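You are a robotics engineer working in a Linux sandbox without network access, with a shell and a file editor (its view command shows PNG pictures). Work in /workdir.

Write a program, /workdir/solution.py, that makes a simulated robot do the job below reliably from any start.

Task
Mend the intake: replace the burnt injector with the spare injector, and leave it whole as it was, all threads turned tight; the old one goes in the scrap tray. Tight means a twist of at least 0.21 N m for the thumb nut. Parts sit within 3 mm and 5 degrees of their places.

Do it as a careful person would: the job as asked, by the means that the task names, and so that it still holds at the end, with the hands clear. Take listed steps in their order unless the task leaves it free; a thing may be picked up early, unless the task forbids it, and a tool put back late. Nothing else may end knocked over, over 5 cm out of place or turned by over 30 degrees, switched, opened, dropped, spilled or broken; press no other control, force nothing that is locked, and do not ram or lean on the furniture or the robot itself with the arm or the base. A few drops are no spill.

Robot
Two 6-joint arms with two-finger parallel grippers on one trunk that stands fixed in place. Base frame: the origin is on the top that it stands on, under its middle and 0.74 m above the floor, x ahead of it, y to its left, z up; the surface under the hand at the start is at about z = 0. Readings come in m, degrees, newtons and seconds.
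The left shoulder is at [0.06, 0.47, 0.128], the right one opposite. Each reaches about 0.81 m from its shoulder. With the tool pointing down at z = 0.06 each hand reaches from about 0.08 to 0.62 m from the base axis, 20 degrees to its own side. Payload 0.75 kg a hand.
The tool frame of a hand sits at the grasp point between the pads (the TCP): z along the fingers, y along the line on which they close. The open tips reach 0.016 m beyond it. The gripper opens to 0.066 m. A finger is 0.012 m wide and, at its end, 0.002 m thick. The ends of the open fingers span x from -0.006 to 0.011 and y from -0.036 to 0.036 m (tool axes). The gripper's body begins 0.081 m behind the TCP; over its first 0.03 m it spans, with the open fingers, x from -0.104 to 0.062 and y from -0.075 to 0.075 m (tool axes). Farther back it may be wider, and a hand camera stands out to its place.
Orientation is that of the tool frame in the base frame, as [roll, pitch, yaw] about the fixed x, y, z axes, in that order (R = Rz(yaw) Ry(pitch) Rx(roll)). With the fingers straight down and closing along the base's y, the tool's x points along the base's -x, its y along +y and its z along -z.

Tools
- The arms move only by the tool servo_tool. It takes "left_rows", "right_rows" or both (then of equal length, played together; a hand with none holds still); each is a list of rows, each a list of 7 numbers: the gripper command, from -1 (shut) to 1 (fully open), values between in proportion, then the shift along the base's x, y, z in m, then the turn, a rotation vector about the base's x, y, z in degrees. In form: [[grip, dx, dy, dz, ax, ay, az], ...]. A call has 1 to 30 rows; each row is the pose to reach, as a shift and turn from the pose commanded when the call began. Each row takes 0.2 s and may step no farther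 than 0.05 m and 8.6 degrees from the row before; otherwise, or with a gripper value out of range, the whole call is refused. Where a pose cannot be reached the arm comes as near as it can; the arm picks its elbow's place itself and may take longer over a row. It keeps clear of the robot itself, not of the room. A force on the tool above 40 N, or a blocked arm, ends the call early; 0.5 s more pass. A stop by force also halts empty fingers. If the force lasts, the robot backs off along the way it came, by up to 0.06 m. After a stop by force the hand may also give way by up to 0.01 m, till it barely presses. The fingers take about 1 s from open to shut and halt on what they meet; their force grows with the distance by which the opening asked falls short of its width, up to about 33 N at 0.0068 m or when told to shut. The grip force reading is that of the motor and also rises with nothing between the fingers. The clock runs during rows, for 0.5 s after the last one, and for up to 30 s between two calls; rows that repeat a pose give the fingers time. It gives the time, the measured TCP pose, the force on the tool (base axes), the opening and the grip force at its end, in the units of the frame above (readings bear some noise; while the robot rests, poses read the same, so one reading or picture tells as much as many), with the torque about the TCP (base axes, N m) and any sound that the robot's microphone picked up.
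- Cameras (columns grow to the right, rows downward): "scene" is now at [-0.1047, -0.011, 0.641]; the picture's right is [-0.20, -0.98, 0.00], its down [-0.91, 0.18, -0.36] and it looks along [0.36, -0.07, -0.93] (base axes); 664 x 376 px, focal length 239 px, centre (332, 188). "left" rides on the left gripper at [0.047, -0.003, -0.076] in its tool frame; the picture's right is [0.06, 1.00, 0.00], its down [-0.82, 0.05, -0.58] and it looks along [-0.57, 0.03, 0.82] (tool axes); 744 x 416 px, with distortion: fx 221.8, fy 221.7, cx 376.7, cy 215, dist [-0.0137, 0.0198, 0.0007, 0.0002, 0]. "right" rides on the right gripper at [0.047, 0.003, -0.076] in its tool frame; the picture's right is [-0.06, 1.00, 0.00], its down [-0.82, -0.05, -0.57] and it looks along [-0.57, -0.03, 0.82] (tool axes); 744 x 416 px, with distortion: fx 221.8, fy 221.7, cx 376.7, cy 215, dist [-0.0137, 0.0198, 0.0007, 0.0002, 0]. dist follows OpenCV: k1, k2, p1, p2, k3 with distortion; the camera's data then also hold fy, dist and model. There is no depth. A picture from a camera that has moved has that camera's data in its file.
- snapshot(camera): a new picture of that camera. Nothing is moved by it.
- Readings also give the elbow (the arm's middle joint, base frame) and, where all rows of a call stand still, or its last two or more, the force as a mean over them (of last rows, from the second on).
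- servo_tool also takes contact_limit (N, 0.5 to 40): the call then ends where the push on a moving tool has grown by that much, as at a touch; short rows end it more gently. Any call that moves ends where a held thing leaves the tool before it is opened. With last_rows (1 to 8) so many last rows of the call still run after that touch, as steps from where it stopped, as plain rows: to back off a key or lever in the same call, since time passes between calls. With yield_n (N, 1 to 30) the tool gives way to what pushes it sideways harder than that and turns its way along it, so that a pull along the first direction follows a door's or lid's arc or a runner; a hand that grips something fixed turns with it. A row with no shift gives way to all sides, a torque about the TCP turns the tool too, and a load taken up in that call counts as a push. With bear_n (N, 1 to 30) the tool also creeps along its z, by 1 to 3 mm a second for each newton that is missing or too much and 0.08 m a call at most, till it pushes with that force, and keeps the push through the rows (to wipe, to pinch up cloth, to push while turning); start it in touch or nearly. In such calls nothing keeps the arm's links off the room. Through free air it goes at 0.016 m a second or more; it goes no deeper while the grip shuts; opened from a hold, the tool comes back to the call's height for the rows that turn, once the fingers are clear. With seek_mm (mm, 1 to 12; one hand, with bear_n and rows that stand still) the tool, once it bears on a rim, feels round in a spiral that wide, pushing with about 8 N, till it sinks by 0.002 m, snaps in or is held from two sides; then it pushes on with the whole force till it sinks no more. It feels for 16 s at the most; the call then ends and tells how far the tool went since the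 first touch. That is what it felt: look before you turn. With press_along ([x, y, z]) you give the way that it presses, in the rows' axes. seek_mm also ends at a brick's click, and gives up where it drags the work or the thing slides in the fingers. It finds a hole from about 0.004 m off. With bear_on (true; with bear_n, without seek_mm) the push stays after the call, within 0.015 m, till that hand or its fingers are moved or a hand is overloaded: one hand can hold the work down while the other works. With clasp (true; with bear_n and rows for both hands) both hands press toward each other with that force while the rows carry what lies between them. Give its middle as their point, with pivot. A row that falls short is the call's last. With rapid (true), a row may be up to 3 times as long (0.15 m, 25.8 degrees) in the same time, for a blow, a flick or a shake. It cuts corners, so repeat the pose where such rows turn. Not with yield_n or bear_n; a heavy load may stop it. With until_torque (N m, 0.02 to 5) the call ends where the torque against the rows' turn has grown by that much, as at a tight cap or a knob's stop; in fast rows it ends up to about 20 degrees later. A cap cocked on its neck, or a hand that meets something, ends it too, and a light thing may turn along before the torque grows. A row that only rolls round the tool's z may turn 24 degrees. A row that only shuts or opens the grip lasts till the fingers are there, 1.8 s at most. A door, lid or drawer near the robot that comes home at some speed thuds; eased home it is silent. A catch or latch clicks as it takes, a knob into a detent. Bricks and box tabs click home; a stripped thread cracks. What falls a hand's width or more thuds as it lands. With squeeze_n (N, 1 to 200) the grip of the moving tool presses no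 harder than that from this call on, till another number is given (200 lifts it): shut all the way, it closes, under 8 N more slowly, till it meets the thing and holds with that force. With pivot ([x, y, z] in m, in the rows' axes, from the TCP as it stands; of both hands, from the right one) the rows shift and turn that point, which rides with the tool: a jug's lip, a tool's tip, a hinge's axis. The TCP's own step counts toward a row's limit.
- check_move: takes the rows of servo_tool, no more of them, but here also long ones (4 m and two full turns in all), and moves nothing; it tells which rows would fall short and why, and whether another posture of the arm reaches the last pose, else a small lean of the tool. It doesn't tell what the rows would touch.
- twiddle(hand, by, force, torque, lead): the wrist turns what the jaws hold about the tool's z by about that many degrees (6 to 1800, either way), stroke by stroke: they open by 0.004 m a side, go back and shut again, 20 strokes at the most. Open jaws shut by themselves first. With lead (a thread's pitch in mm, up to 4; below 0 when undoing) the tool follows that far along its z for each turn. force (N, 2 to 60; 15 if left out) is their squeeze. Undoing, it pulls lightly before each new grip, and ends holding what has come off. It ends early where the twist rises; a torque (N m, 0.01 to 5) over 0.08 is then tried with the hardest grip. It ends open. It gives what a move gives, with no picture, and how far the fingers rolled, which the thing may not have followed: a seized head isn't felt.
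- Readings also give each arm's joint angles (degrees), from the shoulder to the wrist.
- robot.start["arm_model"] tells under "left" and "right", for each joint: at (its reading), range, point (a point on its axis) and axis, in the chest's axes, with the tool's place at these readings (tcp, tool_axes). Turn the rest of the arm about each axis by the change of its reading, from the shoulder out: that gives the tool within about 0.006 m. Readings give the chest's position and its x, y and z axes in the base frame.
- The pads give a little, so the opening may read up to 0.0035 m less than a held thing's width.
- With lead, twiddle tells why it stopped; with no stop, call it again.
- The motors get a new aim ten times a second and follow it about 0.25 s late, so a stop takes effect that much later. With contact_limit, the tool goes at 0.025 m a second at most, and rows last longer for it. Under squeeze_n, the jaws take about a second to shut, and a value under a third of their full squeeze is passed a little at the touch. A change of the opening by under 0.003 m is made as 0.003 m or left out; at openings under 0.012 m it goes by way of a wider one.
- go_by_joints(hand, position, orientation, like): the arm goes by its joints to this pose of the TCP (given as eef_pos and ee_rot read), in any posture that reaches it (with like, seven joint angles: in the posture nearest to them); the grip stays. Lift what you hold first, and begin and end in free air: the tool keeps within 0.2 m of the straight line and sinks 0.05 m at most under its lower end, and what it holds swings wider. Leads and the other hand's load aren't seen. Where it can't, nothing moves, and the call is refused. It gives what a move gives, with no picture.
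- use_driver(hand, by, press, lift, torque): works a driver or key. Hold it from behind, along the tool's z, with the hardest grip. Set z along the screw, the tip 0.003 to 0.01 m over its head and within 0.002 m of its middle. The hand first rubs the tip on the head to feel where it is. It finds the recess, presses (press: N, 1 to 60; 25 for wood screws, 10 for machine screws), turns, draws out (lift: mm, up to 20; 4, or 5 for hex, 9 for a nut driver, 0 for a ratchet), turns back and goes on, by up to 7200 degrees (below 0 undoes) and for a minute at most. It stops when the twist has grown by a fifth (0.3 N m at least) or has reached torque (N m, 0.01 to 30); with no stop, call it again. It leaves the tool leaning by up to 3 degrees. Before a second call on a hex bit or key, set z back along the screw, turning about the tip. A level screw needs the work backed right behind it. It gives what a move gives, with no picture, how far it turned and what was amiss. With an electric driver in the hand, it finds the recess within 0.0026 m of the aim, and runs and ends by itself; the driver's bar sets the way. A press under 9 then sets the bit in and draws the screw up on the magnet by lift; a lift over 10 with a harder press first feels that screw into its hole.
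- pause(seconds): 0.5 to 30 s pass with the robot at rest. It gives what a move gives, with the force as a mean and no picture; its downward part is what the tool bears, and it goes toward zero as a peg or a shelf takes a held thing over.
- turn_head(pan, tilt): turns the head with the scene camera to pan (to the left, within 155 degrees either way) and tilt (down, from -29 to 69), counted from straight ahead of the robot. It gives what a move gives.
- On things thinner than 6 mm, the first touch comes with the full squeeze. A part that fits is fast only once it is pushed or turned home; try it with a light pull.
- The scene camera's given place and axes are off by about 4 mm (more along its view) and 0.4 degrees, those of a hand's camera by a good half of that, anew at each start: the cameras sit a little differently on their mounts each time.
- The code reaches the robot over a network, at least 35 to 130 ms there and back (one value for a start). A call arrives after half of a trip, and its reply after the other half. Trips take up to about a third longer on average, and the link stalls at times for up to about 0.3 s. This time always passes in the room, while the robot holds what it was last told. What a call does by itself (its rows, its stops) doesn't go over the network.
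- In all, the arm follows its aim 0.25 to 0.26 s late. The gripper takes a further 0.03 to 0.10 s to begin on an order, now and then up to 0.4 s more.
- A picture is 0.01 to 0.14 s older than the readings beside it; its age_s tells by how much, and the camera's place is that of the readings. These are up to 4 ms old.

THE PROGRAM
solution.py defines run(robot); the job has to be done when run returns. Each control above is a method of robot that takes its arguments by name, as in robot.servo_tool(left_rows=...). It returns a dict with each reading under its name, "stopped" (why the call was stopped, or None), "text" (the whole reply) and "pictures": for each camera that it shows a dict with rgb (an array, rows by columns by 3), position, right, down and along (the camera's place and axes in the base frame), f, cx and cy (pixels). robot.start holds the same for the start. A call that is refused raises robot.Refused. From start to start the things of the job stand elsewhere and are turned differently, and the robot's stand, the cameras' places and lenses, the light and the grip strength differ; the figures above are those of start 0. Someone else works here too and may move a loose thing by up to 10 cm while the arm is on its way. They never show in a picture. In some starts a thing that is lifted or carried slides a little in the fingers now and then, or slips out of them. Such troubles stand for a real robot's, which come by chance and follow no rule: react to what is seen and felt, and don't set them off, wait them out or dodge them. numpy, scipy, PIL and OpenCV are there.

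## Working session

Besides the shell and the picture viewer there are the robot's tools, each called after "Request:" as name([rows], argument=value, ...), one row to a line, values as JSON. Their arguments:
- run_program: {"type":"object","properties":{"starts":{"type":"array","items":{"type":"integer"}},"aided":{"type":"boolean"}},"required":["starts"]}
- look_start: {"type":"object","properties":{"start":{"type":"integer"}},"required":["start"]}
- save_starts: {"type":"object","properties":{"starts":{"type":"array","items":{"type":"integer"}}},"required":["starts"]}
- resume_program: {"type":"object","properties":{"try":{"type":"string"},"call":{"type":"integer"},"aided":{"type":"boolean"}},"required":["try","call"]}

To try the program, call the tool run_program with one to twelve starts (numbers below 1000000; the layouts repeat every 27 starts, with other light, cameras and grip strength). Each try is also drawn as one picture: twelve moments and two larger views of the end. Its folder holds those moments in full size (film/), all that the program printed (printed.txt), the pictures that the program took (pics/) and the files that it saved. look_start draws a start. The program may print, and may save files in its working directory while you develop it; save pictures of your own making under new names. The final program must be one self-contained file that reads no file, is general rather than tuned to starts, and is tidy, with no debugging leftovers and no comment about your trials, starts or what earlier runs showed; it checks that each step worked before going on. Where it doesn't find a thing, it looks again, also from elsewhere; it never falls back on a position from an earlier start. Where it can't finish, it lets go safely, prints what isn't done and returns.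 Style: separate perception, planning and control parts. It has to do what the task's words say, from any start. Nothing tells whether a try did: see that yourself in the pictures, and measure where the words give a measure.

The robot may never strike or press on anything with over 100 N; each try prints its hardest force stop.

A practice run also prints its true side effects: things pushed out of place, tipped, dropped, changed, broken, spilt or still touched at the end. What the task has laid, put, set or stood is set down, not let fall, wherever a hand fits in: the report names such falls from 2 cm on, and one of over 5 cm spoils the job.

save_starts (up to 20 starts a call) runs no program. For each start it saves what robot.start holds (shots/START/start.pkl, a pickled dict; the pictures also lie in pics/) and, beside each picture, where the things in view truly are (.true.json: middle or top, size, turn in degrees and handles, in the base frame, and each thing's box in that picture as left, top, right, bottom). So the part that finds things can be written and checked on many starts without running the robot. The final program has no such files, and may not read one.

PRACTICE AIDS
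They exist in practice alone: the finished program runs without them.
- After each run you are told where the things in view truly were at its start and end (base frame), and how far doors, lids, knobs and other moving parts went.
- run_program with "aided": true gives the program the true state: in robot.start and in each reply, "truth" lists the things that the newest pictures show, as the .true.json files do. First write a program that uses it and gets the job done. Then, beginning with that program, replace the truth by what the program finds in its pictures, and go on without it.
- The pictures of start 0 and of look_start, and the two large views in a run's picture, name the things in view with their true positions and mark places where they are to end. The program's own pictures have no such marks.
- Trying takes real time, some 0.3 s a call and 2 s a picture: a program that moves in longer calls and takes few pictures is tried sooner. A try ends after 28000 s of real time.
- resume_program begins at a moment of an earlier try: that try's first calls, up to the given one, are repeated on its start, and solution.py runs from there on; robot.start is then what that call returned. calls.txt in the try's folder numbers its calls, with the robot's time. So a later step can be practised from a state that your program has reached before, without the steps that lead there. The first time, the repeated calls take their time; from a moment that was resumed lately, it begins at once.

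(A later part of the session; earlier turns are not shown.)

```bash
cd /workdir/dev; cat src/65_job.py
```

```text
# ======================================================================================
# Control, part 2: getting about and looking
# ======================================================================================

class Explorer:
    """Takes one arm at a time through free air, and keeps the scene up to date with pictures."""

    HEAD_TILT = 69

    def __init__(self, robot):
        self.robot = robot
        self.arms = {hand: Arm(robot, hand) for hand in ("left", "right")}
        self.scene = Scene([arm.linkage.shoulder for arm in self.arms.values()])
        self.planner = Planner(self.scene, {hand: arm.estimate for hand, arm in self.arms.items()},
                               lambda: {hand: arm.joints for hand, arm in self.arms.items()})
        self.arm = None

    def travel(self, joints):
        arm = self.arm
        if not arm.drive.exact:
            arm.anchor()
        path = route(arm.estimate, arm.joints, joints, arm.opening, self.scene.solids(), arm.load)
        if path is None:
            raise Setback("there is no free way")
        arm.follow(path)

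    def travel_to(self, tool):
        joints = self.arm.estimate.joints_for(tool)
        if not in_reach(joints):
            raise Setback("the place is out of reach")
        self.travel(joints)

    def withdraw(self, way):
        """Draw the hand back along its fingers, as far as the arm can."""
        for share in (1.0, 0.7, 0.4):
            if in_reach(self.arm.estimate.joints_for(backed(self.arm.tool, share * way))):
                return self.arm.line(backed(self.arm.tool, share * way))

    def stow(self):
        if self.arm:
            self.travel(home())
            self.arm = None

    def use(self, hand):
        """Put a hand to work; the first time, it takes its bearings from the intake."""
        if self.arm is not self.arms[hand]:
            self.stow()
            self.arm = self.arms[hand]
        if self.scene.intake.frame is not None and not self.arm.estimate.calibrated:
            self.arm.estimate.centre = self.scene.intake.frame[:3, 3]
            lookouts = self.planner.lookouts(self.arm.estimate.centre + 0.12 * Z, 0.13, [hand])
            for _, joints in itertools.islice(lookouts, 4):
                self.travel(joints)
                self.look()
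                if self.arm.estimate.calibrated:
                    break

    def look(self, need_intake=False):
        """A picture from the hand, used first to correct the hand's pose and that of its load."""
        arm, view = self.arm, self.arm.picture()
        landmarks, others = self.scene.landmarks()
        if not (landmarks and arm.estimate.observe(view, landmarks, others)) and need_intake:
            raise Setback("the intake doesn't show")
        arm.estimate.place(view, arm.opening, arm.load)
        if arm.load:
            self.scene.track_in_hand(view, arm.tool, arm.load)
        return view

    def overview(self, pan):
        self.robot.turn_head(pan=pan, tilt=self.HEAD_TILT)
        return View(self.robot.snapshot(camera="scene")["pictures"]["scene"])

    def close_views(self, place, distance, count):
        """Pictures of a place from a hand, from up to so many sides."""
        hands = [self.arm.hand] if self.arm and self.arm.load else self.arms
        sides = []
        for hand, joints in self.planner.lookouts(place, distance, hands, self.arm and self.arm.load):
            side = self.arms[hand].estimate.tool(joints)[:3, 0]
            if all(angle_between(side, other) > 80 for other in sides):
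                sides.append(side)
                self.use(hand)
                if not self.arm.load and self.arm.grip < 1:
                    self.arm.open(FULL_OPENING)
                self.travel(joints)
                yield self.look()
                if len(sides) == count:
                    return

    def search_views(self, place):
        """Pictures in which something that was lost near a place may show, the nearest first."""
        if self.arm:
            yield self.look()
            yield self.overview(0)
            yield from self.close_views(place * [1, 1, 0], 0.2, 2)
            if not self.arm.load:
                self.stow()
                yield from map(self.overview, (0, 40, -40))
        for radius, count in ((0.12, 4), (0.27, 8)):
            for angle in np.arange(count) * 360 / count:
                around = place * [1, 1, 0] + radius * about_z(angle)[:, 0]
                if self.scene.bench.depth(around) > 0:
                    yield from self.close_views(around, 0.26, 1)

    def inspect(self, part):
        """Find a part again from close by."""
        for view in self.close_views(part.body.middle, 0.09, 3):
            if self.scene.find(view, part):
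                part.inspected = True
                return True
        return False

    def make_sure_of(self, thing):
        """Look for a thing until its pose is known well enough to work with."""
        def known():
            return thing.frame is not None and (thing not in self.scene.parts or thing.inspected or self.inspect(thing))

        if known():
            return
        self.scene.lose(thing)
        for view in self.search_views(thing.last_place):
            if self.scene.find(view, thing) and known():
                return
            thing.frame = None
        raise DeadEnd(f"the {thing.name} is nowhere to be seen")

    def survey(self):
        """Clear the view, and find the things of the job."""
        scene = self.scene
        for arm in self.arms.values():
            arm.follow([np.r_[arm.joints[0], home()[1:5], arm.joints[5]], home()])
        wanted, views = [scene.tray, scene.intake, scene.leaflet, scene.spare], []
        for pan in (0, 45, -45, 120, -120):
            views.append(self.overview(pan))
            scene.map_bench(views[-1])
            for thing in wanted if scene.bench else ():
                if thing.frame is None and scene.find(views[-1], thing) and thing is scene.intake:
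                    scene.assume_assembled()
            if all(thing.frame is not None for thing in wanted):
                break
        if scene.bench is None:
            raise DeadEnd("the bench is nowhere to be seen")
        if scene.intake.frame is None:
            self.make_sure_of(scene.intake)
            scene.assume_assembled()
        for thing in (scene.tray, scene.spare):
            if thing.frame is None:
                scene.lose(thing, near=scene.intake.frame[:3, 3])
                self.make_sure_of(thing)
        scene.map_free_places(views[0])


# ======================================================================================
# Control, part 3: the work of the hands
# ======================================================================================

ATTEMPTS = 10
GAP = 5 * MM
NUDGES = np.array([[0, 0, 0], [0, 0, 0], [1, 0, 0], [-1, 0, 0], [0, 1, 0], [0, -1, 0]]) * 1.5 * MM
SEATING_TORQUE, TIGHT_TORQUE = 0.15, 0.33


class Mechanic(Explorer):
    """Takes parts, sets them down or fits them, and turns the nut."""

    def __init__(self, robot):
        super().__init__(robot)
        self.grasp = None

    def persist(self, step, what):
        """Repeat a step until it reports that its work is done."""
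        for _ in range(ATTEMPTS):
            try:
                if step():
                    return
            except Setback as setback:
                print(f"Setback while trying to {what}: {setback}.")
        raise DeadEnd(f"could not {what}")

    @property
    def holding(self):
        return self.arm is not None and self.arm.load is not None

    @contextmanager
    def handling(self, part, tool=None):
        """Work on a part at a pose. After a setback an empty hand comes clear, and the part counts as lost."""
        try:
            yield
        except Setback as setback:
            if tool is not None and not isinstance(setback, Slip):
                self.planner.avoid(self.arm.hand, tool)
            if not self.holding:
                self.scene.lose(part, self.arm.tool[:3, 3])
                self.arm.open(max(self.arm.opening, self.arm.width + FINGER_ROOM))
                self.withdraw(0.04)
            raise

    def approach(self, part, tool_for):
        """Bring the open fingers round a part, watching it all the way."""
        for way, shift in ((HOVER, 5 * MM), (HOVER / 2, 2 * MM), (0.0, 1 * MM)):
            if way < HOVER:
                self.arm.line(backed(tool_for(), way))
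            view = self.look()
            there = self.scene.check_seat(view, part) is not None if part.seated else self.scene.track(view, part, shift)
            if not there:
                raise Setback(f"the {part.name} isn't where it was")
            self.arm.settle(backed(tool_for(), way), 2 * MM if way else 1 * MM)

    def lift(self, part, grasp):
        """Raise a pinched part clear of where it was."""
        self.grasp, self.arm.load = grasp, Body(part.shapes, inverse(grasp.frame))
        self.scene.lose(part)
        self.arm.line(shifted(self.arm.tool, (part.entry + LIFT) * Z), step=0.005, free=False)

    def pick(self, part, contact):
        grasp, part.frame = contact.grasp, contact.spot.frame
        self.use(grasp.hand)
        self.arm.open(contact.opening)
        with self.handling(part, part.frame @ grasp.frame):
            self.travel_to(backed(part.frame @ grasp.frame, HOVER))
            self.approach(part, lambda: part.frame @ grasp.frame)
            in_hand = inverse(self.arm.tool) @ part.frame
            if not self.arm.shut(grasp.width):
                raise Setback(f"the fingers missed the {part.name}")
            centred = shifted(in_hand, (inverse(grasp.frame)[1, 3] - in_hand[1, 3]) * Y)
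            self.lift(part, replace(grasp, frame=inverse(centred)))

    def over(self, spot, height):
        """The tool's pose that has its load so high over a spot."""
        return shifted(spot.frame, height * Z) @ inverse(self.arm.load.frame)

    def sink(self, spot):
        """Lower the load until it bears on a spot, searching a little if it catches on a rim."""
        arm = self.arm
        for nudge in NUDGES if spot.entry else NUDGES[:1]:
            arm.line(self.over(spot, spot.entry + GAP))
            self.watch(spot)
            arm.settle(shifted(self.over(spot, spot.entry + GAP), nudge))
            borne = arm.press_down(shifted(self.over(spot, 0.0), nudge), 3 * MM if spot.entry else 8 * MM)
            short = arm.tool[2, 3] - self.over(spot, 0.0)[2, 3]
            if short < (3.5 * MM if spot.entry else 8 * MM) and (borne or spot.entry):
                return arm.ease()
        arm.line(self.over(spot, spot.entry + LIFT))
        raise Setback("the part won't go down")

    def watch(self, spot):
        """Look at a spot from over it; the tray may have been moved."""
        view = self.look(need_intake=spot.on is self.scene.intake)
        if spot.on is self.scene.tray and not self.scene.track(view, spot.on, 8 * MM):
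            self.scene.lose(spot.on)
            raise Setback("the tray isn't where it was")

    def put(self, part, contact):
        """Set the held part down, then see where it is."""
        arm, scene, spot = self.arm, self.scene, contact.spot
        with self.handling(part, self.over(spot, 0.0)):
            self.travel_to(self.over(spot, spot.entry + LIFT))
            self.watch(spot)
            self.sink(spot)
            part.frame, part.inspected = spot.frame if spot.entry else arm.tool @ arm.load.frame, True
            arm.open(contact.opening)
            self.withdraw(0.04)
        if spot.tumbles_to is not None:
            return scene.lose(part)
        view = self.look()
        if not (scene.check_seat(view, part) is not None if spot.is_seat else scene.track(view, part)):
            scene.lose(part)

    def bring(self, part, goals, arrived, what):
        """Move a part until it is seen to have arrived, by way of stops where one move can't do it."""
        def step():
            self.make_sure_of(self.scene.tray)
            if not self.holding:
                self.make_sure_of(part)
                if arrived():
                    return True
                contact = self.planner.take(part, goals())
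                if contact is None:
                    part.inspected = False
                    raise Setback(f"no hand can take the {part.name}")
                self.pick(part, contact)
            held = replace(self.grasp, frame=inverse(self.arm.load.frame))
            contact = (self.planner.leave(part, goals(), held)
                       or self.planner.leave(part, self.planner.stops(part), held))
            if contact is None:
                raise DeadEnd(f"there is no place for the {part.name}")
            self.put(part, contact)
            return False

        self.persist(step, what)

    def park(self, part):
        self.bring(part, lambda: self.planner.parking_spots(part), lambda: part.body.middle[2] < 0.055,
                   f"set the {part.name} aside")

    def scrap(self, part):
        self.bring(part, self.planner.tray_spots, lambda: self.scene.in_tray(part), f"put the {part.name} in the tray")

    def install(self, part):
        self.bring(part, lambda: self.planner.seat_spots(part), lambda: part.seated, f"fit the {part.name}")

    def come_to_nut(self, undoing):
        """Bring a hand round the nut; returns the angles of its last joint where strokes begin and end."""
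        nut, strokes = self.scene.nut, self.planner.strokes()
        if strokes is None:
            raise DeadEnd("no hand can turn the thumb nut")
        begin, end = (strokes.tight_end, strokes.loose_end) if undoing else (strokes.loose_end, strokes.tight_end)
        self.use(strokes.hand)
        self.arm.open(nut.grips[0].width + FINGER_ROOM)
        self.travel_to(backed(self.planner.nut_tool(strokes.hand, begin), HOVER))
        with self.handling(nut):
            self.approach(nut, lambda: self.planner.nut_tool(strokes.hand, begin))
        return begin, end

    def regrip_nut(self, spin, squeeze):
        """Let go of the nut, wind the wrist back, and pinch the nut again on its axis."""
        arm, width = self.arm, self.scene.nut.grips[0].width
        if arm.grip < 0:
            arm.open(width + FINGER_ROOM)
        if not arm.drive.exact:
            arm.anchor()
        if abs(arm.joints[5] - spin) > 5:
            arm.roll(spin)
            self.look()
        arm.settle(self.planner.nut_tool(arm.hand, spin), tries=2)
        if not arm.shut(width, squeeze):
            raise Setback("the fingers missed the thumb nut")

    def turn_nut(self, spin, **options):
        """One stroke, with the nut's height kept track of; True if it ended at the torque asked for."""
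        nut, before = self.scene.nut, self.arm.joints[5]
        ended = self.arm.roll(spin, **options)
        undone = self.arm.linkage.side * (before - self.arm.joints[5]) / 360
        rise = np.clip(self.nut_rise() + undone * THREAD_PITCH, 0, THREAD_LENGTH)
        nut.frame = shifted(self.scene.seat_of(nut), rise * Z)
        return ended

    def nut_rise(self):
        return self.scene.nut.frame[2, 3] - self.scene.seat_of(self.scene.nut)[2, 3]

    def nut_is_free(self):
        """Pull lightly on the pinched nut, and tell whether it comes along."""
        start = self.arm.tool
        self.arm.line(shifted(start, 4 * MM * Z), free=False)
        if self.arm.tool[2, 3] - start[2, 3] > 1.8 * MM:
            return True
        self.arm.line(shifted(self.arm.tool, -0.5 * MM * Z), free=False)
        return False

    def unscrew(self):
        """Turn the nut until it is off its thread, and lift it."""
        nut = self.scene.nut

        def step():
            if self.holding:
                return True
            self.make_sure_of(nut)
            if not self.scene.on_stud():
                return True
            begin, end = self.come_to_nut(undoing=True)
            with self.handling(nut):
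                for _ in range(int(360 * (THREAD_LENGTH / THREAD_PITCH + 4) / abs(end - begin))):
                    self.regrip_nut(begin, 200)
                    self.turn_nut(end)
                    if self.nut_rise() > THREAD_LENGTH - 1.5 * THREAD_PITCH and self.nut_is_free():
                        self.lift(nut, Grasp(self.arm.hand, pose(NUT_HOLD * Z, DOWN), self.arm.width))
                        return True
                raise Setback("the thumb nut stays on")

        self.persist(step, "undo the thumb nut")

    def start_thread(self, begin, end):
        """Turn the nut under light pressure until its thread holds it."""
        for _ in range(4):
            self.regrip_nut(begin, 20)
            self.arm.line(shifted(self.arm.tool, -2 * MM * Z), free=False)
            height = self.scene.nut.frame
            if self.turn_nut(end, until_torque=SEATING_TORQUE) or not self.nut_is_free():
                return
            self.scene.nut.frame = height
            self.arm.press_down(self.planner.nut_tool(self.arm.hand, self.arm.joints[5]), 2 * MM)
            self.arm.ease()
        raise Setback("the thread doesn't catch")

    def screw_down(self):
        """Fit the nut, run it down and turn it tight."""
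        nut = self.scene.nut

        def step():
            self.make_sure_of(nut)
            if not self.scene.on_stud():
                self.install(nut)
            begin, end = self.come_to_nut(undoing=False)
            with self.handling(nut):
                self.start_thread(begin, end)
                for _ in range(int(360 * (THREAD_LENGTH / THREAD_PITCH + 4) / abs(end - begin))):
                    self.regrip_nut(begin, 20)
                    if self.turn_nut(end, until_torque=SEATING_TORQUE):
                        break
                tight = self.tighten(begin, end)
                self.arm.open(nut.grips[0].width + FINGER_ROOM)
                self.withdraw(0.04)
            return self.scene.check_seat(self.look(), nut) and tight and self.nut_rise() < 2.5 * MM

        self.persist(step, "turn the thumb nut tight")

    def tighten(self, begin, end):
        """Turn the nut slowly until the twist is well over what is asked; True if that was felt."""
        middle = (begin + end) / 2
        for squeeze in (26, 200):
            self.regrip_nut(middle, squeeze)
            if self.turn_nut(middle + np.clip(end - middle, -60, 60), pace=1.5, until_torque=TIGHT_TORQUE):
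                return True
        return False

    def fit_spare_and_cap(self):
        """Fit the spare and the cap over it; if that turns the spare, the cap comes off again."""
        scene = self.scene

        def step():
            if not scene.spare.seated:
                self.park(scene.cap)
                self.install(scene.spare)
            self.install(scene.cap)
            return scene.check_twist(self.look(), scene.spare)

        self.persist(step, "fit the spare injector and the fuel cap")

    def leave(self):
        """Set down what is held, and take the hands away."""
        if self.holding:
            part = next(part for part in self.scene.parts if part.shapes is self.arm.load.shapes)
            self.park(part)
        self.stow()


def run(robot):
    mechanic = Mechanic(robot)
    scene = mechanic.scene
    steps = [("find the intake, the spare injector and the tray", mechanic.survey),
             ("undo the thumb nut", mechanic.unscrew),
             ("set the thumb nut aside", lambda: mechanic.park(scene.nut)),
             ("take the fuel cap off", lambda: mechanic.park(scene.cap)),
             ("put the burnt injector in the tray", lambda: mechanic.scrap(scene.burnt)),
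             ("fit the spare injector and the fuel cap", mechanic.fit_spare_and_cap),
             ("turn the thumb nut on tight", mechanic.screw_down)]
    try:
        while steps:
            steps[0][1]()
            steps.pop(0)
        print("The intake is mended.")
    except (DeadEnd, Setback, robot.Refused) as trouble:
        print(f"Stopped: {trouble}. Not done: {'; '.join(name for name, _ in steps)}.")
    try:
        mechanic.leave()
    except (DeadEnd, Setback, robot.Refused) as trouble:
        print(f"The hands could not be taken clear: {trouble}.")
```

```bash
cd /workdir/dev; cat src/36_hand.py src/38_scene.py; cat td.py; cat tp.py
```

```text
# ======================================================================================
# Perception, part 4: where a hand truly is
# ======================================================================================

class HandEstimate:
    """A Kalman filter on what lies between an arm's readings and its true pose.

    Its state: six joint offsets (degrees), the arm's stand against the intake (x, y in mm and a
    turn), and a passing residue at the tool (shift in mm and turn) that fades as the arm moves.
    """

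    LASTING = np.array([1.5, 1.2, 1.5, 3.0, 3.5, 2.0, 4.0, 4.0, 1.2])
    PASSING = np.array([1.2, 1.2, 1.2, 0.45, 0.45, 0.45])

    def __init__(self, linkage):
        self.linkage = linkage
        self.centre = np.zeros(3)
        self.state = np.zeros(15)
        self.covariance = np.diag(np.r_[self.LASTING, self.PASSING] ** 2)
        self.joints = None
        self.mount = None
        self.calibrated = False

    def stand(self, state):
        axes = about_z(state[8])
        return pose(self.centre - axes @ self.centre + np.r_[state[6:8], 0] * MM, axes)

    def tool(self, joints, state=None):
        state = self.state if state is None else state
        tool = self.stand(state) @ self.linkage.forward(joints + state[:6])[0]
        return pose(tool[:3, 3] + state[9:12] * MM, rotation(state[12:]) @ tool[:3, :3])

    def joints_for(self, tools):
        """The joint readings at which the hand is truly at some poses; nan beyond reach."""
        tools = shifted(tools, -self.state[9:12] * MM)
        tools[..., :3, :3] = rotation(-self.state[12:]) @ tools[..., :3, :3]
        return self.linkage.solve(inverse(self.stand(self.state)) @ tools) - self.state[:6]

    def age(self, joints):
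        """Let the residue fade by how far the arm has come since the last look."""
        moved = 99.0 if self.joints is None else norm((joints - self.joints) * [1, 1, 1, 1, 0.5, 0.2])
        kept = np.exp(-0.15 - moved / 25.0)
        fade = np.r_[np.ones(9), np.full(6, kept)]
        self.state, self.joints = self.state * fade, joints
        self.covariance = self.covariance * np.outer(fade, fade)
        self.covariance[9:, 9:] += np.diag((1 - kept ** 2) * self.PASSING ** 2)

    def spread(self, widen):
        """A root of the covariance, and for each of its columns how the room seems to move."""
        root = np.linalg.cholesky(self.covariance) * widen
        tool, rows = self.tool(self.joints), []
        for column in root.T:
            change = tool @ inverse(self.tool(self.joints, self.state + 0.01 * column))
            rows.append(np.r_[change[:3, 3], np.radians(rotation_vector(change))] / 0.01)
        return root, np.array(rows)

    def measure_mount(self, view, read_pose, opening):
        """Find the camera's place on the hand from where the fingers show."""
        free = freedom(view.eye, 2 * MM * np.eye(3), 0.2 * np.eye(3))
        match = fit(view, finger_bodies(read_pose, opening), [], view.eye, free)
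        self.mount = inverse(read_pose) @ inverse(match.motion) @ view.frame

    def place(self, view, opening, load):
        """Give a picture the believed pose of its camera, and the bodies that ride with it."""
        tool = self.tool(self.joints)
        view.frame = tool @ self.mount
        view.own = finger_bodies(tool, opening) + ([load.moved(tool)] if load else [])

    def observe(self, view, landmarks, others):
        """Correct the state by the landmarks in a placed picture; False if they don't show."""
        best = None
        for widen in (1.0, 2.5):
            root, free = self.spread(widen)
            match = fit(view, landmarks, others + view.own, view.eye, free)
            if match.count >= 50 and match.share > (best[1].share + 0.1 if best else LEAST_MERIT):
                best = root, match
            if match.count < 50 or match.share > 0.45:
                break
        if best:
            root, match = best
            self.state = self.state + root @ match.amounts
            self.covariance = root @ np.linalg.inv(match.information) @ root.T + 1e-6 * np.eye(15)
            self.calibrated = True
        return best is not None


# ======================================================================================
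# Perception, part 5: what is known of the scene
# ======================================================================================

CLOSE_RANGE = 0.24


class Scene:
    """The things of the job and their believed poses; a pose is None while a thing is lost or held."""

    def __init__(self, shoulders):
        self.intake = Thing("intake", INTAKE, [((-0.032, 0.046, 0.012), RED), ((0, -0.036, 0.157), BRASS)])
        self.tray = Thing("scrap tray", TRAY, [((0, 0, 0.03), RED)], solids=TRAY_WALLS)
        patches = [((x, y, z), PAPER) for x in (-0.1, 0, 0.1) for y, z in ((-0.05, 0.08), (0.03, 0))]
        self.leaflet = Thing("leaflet", LEAFLET, patches, solids=LEAFLET_SPACE)
        self.nut, self.cap = a_nut(), a_cap()
        self.burnt = an_injector("burnt injector", BROWN, (52, 36, 22))
        self.spare = an_injector("spare injector", YELLOW, (140, 140, 140))
        self.parts = [self.nut, self.cap, self.burnt, self.spare]
        self.robot = [Body(MAST, np.eye(4)), *(Body(ARM_FOOT, pose(place * [1, 1, 0])) for place in shoulders)]
        self.bench, self.bench_points, self.free_places = None, np.zeros((0, 3)), []

    def solids(self, *without):
        things = [self.intake, self.tray, self.leaflet, *self.parts]
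        return self.robot + [thing.solid for thing in things if thing.frame is not None and thing not in without]

    def landmarks(self):
        """The bodies that are fixed to the intake, and all the others."""
        fixed = [self.intake, *(part for part in self.parts if part.seated)]
        return [thing.body for thing in fixed if thing.frame is not None], self.solids(*fixed)

    def seat_of(self, part):
        return self.intake.frame @ part.seat

    def assume_assembled(self):
        for part in (self.nut, self.cap, self.burnt):
            part.frame, part.seated, part.inspected = self.seat_of(part), True, True

    def lose(self, thing, near=None):
        if thing.frame is not None or near is not None:
            thing.last_place = near if thing.frame is None else thing.frame[:3, 3]
        thing.frame = None
        if thing in self.parts:
            thing.seated = thing.inspected = False

    def ground(self, place):
        """The height of what a small thing would lie on there."""
        bodies = [thing.solid for thing in (self.intake, self.tray) if thing.frame is not None]
        return max(0.0, 0.03 - cast(bodies, np.r_[place[:2], 0.03], -Z[None])[0][0])

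    def map_bench(self, view):
        """Add what an overview shows of the bench to its outline."""
        self.bench_points = np.vstack([self.bench_points, Finder(view, self.robot).bench_places()])
        if len(self.bench_points) > 200:
            self.bench = Region(self.bench_points)

    def map_free_places(self, view):
        """Note the places of the bench that show bare, but for what known things hide."""
        finder = Finder(view, self.solids())
        disc = np.array([[x, y, 0] for x in range(-5, 6) for y in range(-5, 6) if x * x + y * y <= 26]) * 0.01
        grid = np.array(list(itertools.product(np.arange(-0.3, 0.8, 0.04), np.arange(-0.6, 0.61, 0.04), [0.0])))
        self.free_places = [place for place in grid[self.bench.depth(grid) > 0.06]
                            if finder.unclaimed(place + disc).mean() > 0.9]

    def perches(self, thing):
        """Poses off the level ground in which a part may have come to rest."""
        if thing not in self.parts:
            return []
        frames = [self.intake.frame @ hole for hole in REST_HOLES if thing.stemmed]
        if not any(part.seated and part.seat[2, 3] == thing.seat[2, 3] for part in self.parts):
            frames += [shifted(self.seat_of(thing), share * thing.entry * Z) for share in (0, 0.5, 1)]
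        return [frame @ upright((0, 0, 0), yaw) for frame in frames for yaw in range(0, 360, 30)]

    def find(self, view, thing):
        """Look for a thing anywhere in a picture; True if it shows."""
        finder = Finder(view, self.solids(thing) + view.own)
        if thing is self.leaflet:
            finder.keep_to(self.bench)
        sighting = finder.find(thing, self.bench, self.ground, self.perches(thing))
        if sighting is None:
            return False
        thing.frame = sighting.frame
        if thing in self.parts:
            thing.seated, thing.inspected = False, norm(thing.body.middle - view.eye) < CLOSE_RANGE
            if view.own:
                self.track(view, thing)
        return True

    def track(self, view, thing, shift=2 * MM, lift=1.5 * MM):
        """Follow a thing that should be near its believed pose; True if it is there."""
        body, others = thing.body, self.solids(thing) + view.own
        middle, tilt = body.middle, 0.5 if thing.frame[2, 2] > 0.995 else 3.0
        shifts, turns = [shift * X, shift * Y, lift * Z], [tilt * X, tilt * Y, 5 * Z]
        match = fit(view, [body], others, middle, freedom(middle, shifts, turns))
        if thing in self.parts and match.merit < 0.62:
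            loose = fit(view, [body], others, middle, freedom(middle, (shift + 3 * MM) * np.eye(3), 12 * np.eye(3)))
            match = loose if loose.merit > match.merit + 0.08 else match
        if match.merit > LEAST_MERIT:
            thing.frame = match.motion @ thing.frame
            thing.level()
        return match.merit > LEAST_MERIT

    def track_in_hand(self, view, tool, load):
        """Follow a held part, whose frame is given in the tool's, as it slides between the pads."""
        body, others = load.moved(tool), self.solids() + view.own[:len(FINGERS)]
        pad, (x, y, z) = apply(tool, PAD), tool[:3, :3].T
        matches = [fit(view, [body], others, pad, freedom(pad, [way * x, 0.3 * MM * y, way * z],
                                                          [0.5 * x, turn * y, 0.5 * z, turn * body.frame[:3, 2]]))
                   for way, turn in ((1.2 * MM, 2.0), (4 * MM, 10.0))]
        match = matches[1] if matches[1].merit > matches[0].merit + 0.04 else matches[0]
        if match.merit > LEAST_MERIT:
            load.frame = inverse(tool) @ match.motion @ body.frame
        return match.merit > LEAST_MERIT

    def check_seat(self, view, part):
        """Measure a part that should be at its seat, and note whether it is home; None if it doesn't show."""
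        if not self.track(view, part, 0.5 * MM, 2.5 * MM):
            return None
        seat = self.seat_of(part)
        shift, turn = difference(part.frame, seat)
        highest = THREAD_LENGTH if part is self.nut else 0.0
        askew = angle_between(part.frame[:3, 2], Z) if part.round else norm(turn)
        part.seated = norm(shift[:2]) < 2.5 * MM and -3 * MM < shift[2] < highest + 2.5 * MM and askew < 3.2
        part.inspected = True
        if part.seated:
            part.frame = upright(seat[:3, 3] + np.clip(shift[2], 0, highest) * Z, heading(part.frame[:, 0]))
        return part.seated

    def check_twist(self, view, part):
        """Note whether a seated part that is mostly hidden has been turned, going by its colours."""
        finder, seat = Finder(view, self.solids(part) + view.own), self.seat_of(part)
        evidence = {angle: finder.evidence(Body(part.shapes, seat @ upright((0, 0, 0), angle)))[0]
                    for angle in range(-45, 46)}
        best = max(evidence, key=evidence.get)
        if abs(best) > 4 and evidence[best] > evidence[0] + 40:
            part.frame, part.seated = seat @ upright((0, 0, 0), best), False
        return part.seated

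    def on_stud(self):
        shift = difference(self.nut.frame, self.seat_of(self.nut))[0]
        return norm(shift[:2]) < 4 * MM and abs(shift[2]) < self.nut.entry

    def in_tray(self, part):
        if self.tray.frame is None:
            return False
        return bool(np.all(np.abs(apply(inverse(self.tray.frame), part.body.middle)) < (0.06, 0.045, 0.05)))

from tp import *
name=sys.argv[1]; rng=np.random.default_rng(int(sys.argv[2]))
for n in range(int(sys.argv[3])):
    i=int(rng.integers(27)); m=setup(i); sc,pl=m.scene,m.planner; part=getattr(sc,name)
    sc.nut.frame=sc.intake.frame@REST_HOLES[0]; sc.burnt.frame=sc.tray.frame@pose((0,0,.004))
    if name=='spare': sc.cap.frame=pl.parking_spots(sc.cap)[0].frame
    else: sc.spare.frame=sc.seat_of(sc.spare)
    sc.lose(part)
    while True:
        place=sc.intake.frame[:3,3]+np.r_[rng.normal(size=2)*.13,0]; k=int(rng.integers(len(part.rests)))
        f=upright(place+sc.ground(place)*Z,rng.uniform(0,360))@part.rests[k]; pts=apply(f,skin(part.shapes,.005))
        if sc.bench.depth(place)>0.02 and min(b.distance(pts).min() for b in sc.solids())>-.001 and sc.ground(place)<.013: break
    part.frame=f; print(i,'rest',k,fr(f),'room %.0f'%(1000*min(b.distance(pts[pts[:,2]>f[2,3]+.001] if (pts[:,2]>f[2,3]+.001).any() else pts).min() for b in sc.solids())))
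    move(m,part,lambda:pl.seat_spots(part),{})
import sys,pickle,time,glob,os
for f in sorted(glob.glob('/workdir/dev/src/[1-6]*.py')): exec(open(f).read())
from lay import truth
np.set_printoptions(suppress=True,precision=2,linewidth=200)
def fr(f): return 'None' if f is None else '%s y%.0f t%.0f' % (np.round(f[:3, 3] * 1000), heading(f[:, 0]), angle_between(f[:3, 2], Z))
class R: pass
def setup(i):
    r=R(); r.start=pickle.load(open(f'/workdir/shots/{i}/start.pkl','rb')); t=truth(i); m=Mechanic(r); sc=m.scene; v=View(r.start['pictures']['scene'])
    sc.map_bench(v)
    n=t['thumb nut']; sc.intake.frame=upright([*n['centre'][:2],0],n['yaw']+90)@pose((0,.036,0)); T=t['intake scrap']; L=t.get('injector change leaflet'); S=t['spare injector']
    sc.assume_assembled(); sc.tray.frame=upright([*T['top'][:2],0],T['yaw'])
    if L: sc.leaflet.frame=upright([*L['centre'][:2],0],L['yaw'])
    else: sc.find(v,sc.leaflet)
    if S['tilt']>45: sc.find(v,sc.spare)
    else: sc.spare.frame=upright([*S['centre'][:2],S['centre'][2]-.034],S['yaw']+90)@pose((.007,0,0))
    sc.map_free_places(v); return m
def move(m,part,spots,state,quiet=False):
    pl,sc=m.planner,m.scene; out=[]; pl.postures=lambda:{h:state['q'] if state.get('hand')==h else home() for h in pl.hands}
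    for k in range(5):
        t0=time.time(); c=pl.take(part,spots()); t1=time.time()
        if c is None: out.append('    %s IMPOSSIBLE at %s %.1fs'%(part.name,fr(part.frame),t1-t0)); break
        g=c.grasp; part.frame=c.spot.frame
        hand=pl.hands[g.hand]; q0=state['q'] if state.get('hand')==g.hand else home()
        q1=hand.joints_for(backed(part.frame@g.frame,HOVER)); r1=route(hand,q0,q1,c.opening,sc.solids(),None)
        q2=hand.joints_for(shifted(part.frame@g.frame,(part.entry+LIFT)*Z)); l0=lean(part.frame@g.frame); y0=heading(-(part.frame@g.frame)[:,0])
        state.update(hand=g.hand,q=q2); sc.lose(part); load=Body(part.shapes,inverse(g.frame)); goals=spots(); t2=time.time(); s=pl.leave(part,goals,g).spot; stop=s not in goals; t3=time.time()
        q3=hand.joints_for(shifted(s.frame@g.frame,(s.entry+LIFT)*Z)); r2=route(hand,q2,q3,g.width,sc.solids(),load)
        top=lambda r:'NOROUTE' if r is None else '%d/%.0f'%(len(r),1000*max(hand.tool(q)[2,3] for q in r))
        out.append('    %-15s %-5s w%.0f+%.0f lean %2.0f yaw %4.0f -> %s lean %2.0f %s%s routes %s %s %.1f+%.1f+%.1fs'%(part.name,g.hand,g.width*1000,(c.opening-g.width)*1000,l0,y0,fr(s.frame),lean(s.frame@g.frame),'STOP' if stop else '','' if s.tumbles_to is None else ' TUMBLE',top(r1),top(r2),t1-t0,t3-t2,t2-t1+time.time()-t3))
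        part.frame=s.outcome.frame; state.update(hand=g.hand,q=hand.joints_for(backed(s.frame@g.frame,.04)))
        if not stop: break
    else: out.append('    ENDLESS')
    print('\n'.join(out),flush=True)
if __name__=='__main__':
  for i in map(int,sys.argv[1:]):
    m=setup(i); sc,pl=m.scene,m.planner; s=pl.strokes(); print(i,fr(sc.intake.frame),s,len(sc.free_places)); st={}; st.update(hand=s.hand,q=pl.hands[s.hand].joints_for(pl.nut_tool(s.hand,s.loose_end)))
    move(m,sc.nut,lambda:pl.parking_spots(sc.nut),st); move(m,sc.cap,lambda:pl.parking_spots(sc.cap),st); move(m,sc.burnt,pl.tray_spots,st)
    for p in (sc.spare,sc.cap,sc.nut): move(m,p,lambda:pl.seat_spots(p),st)
```

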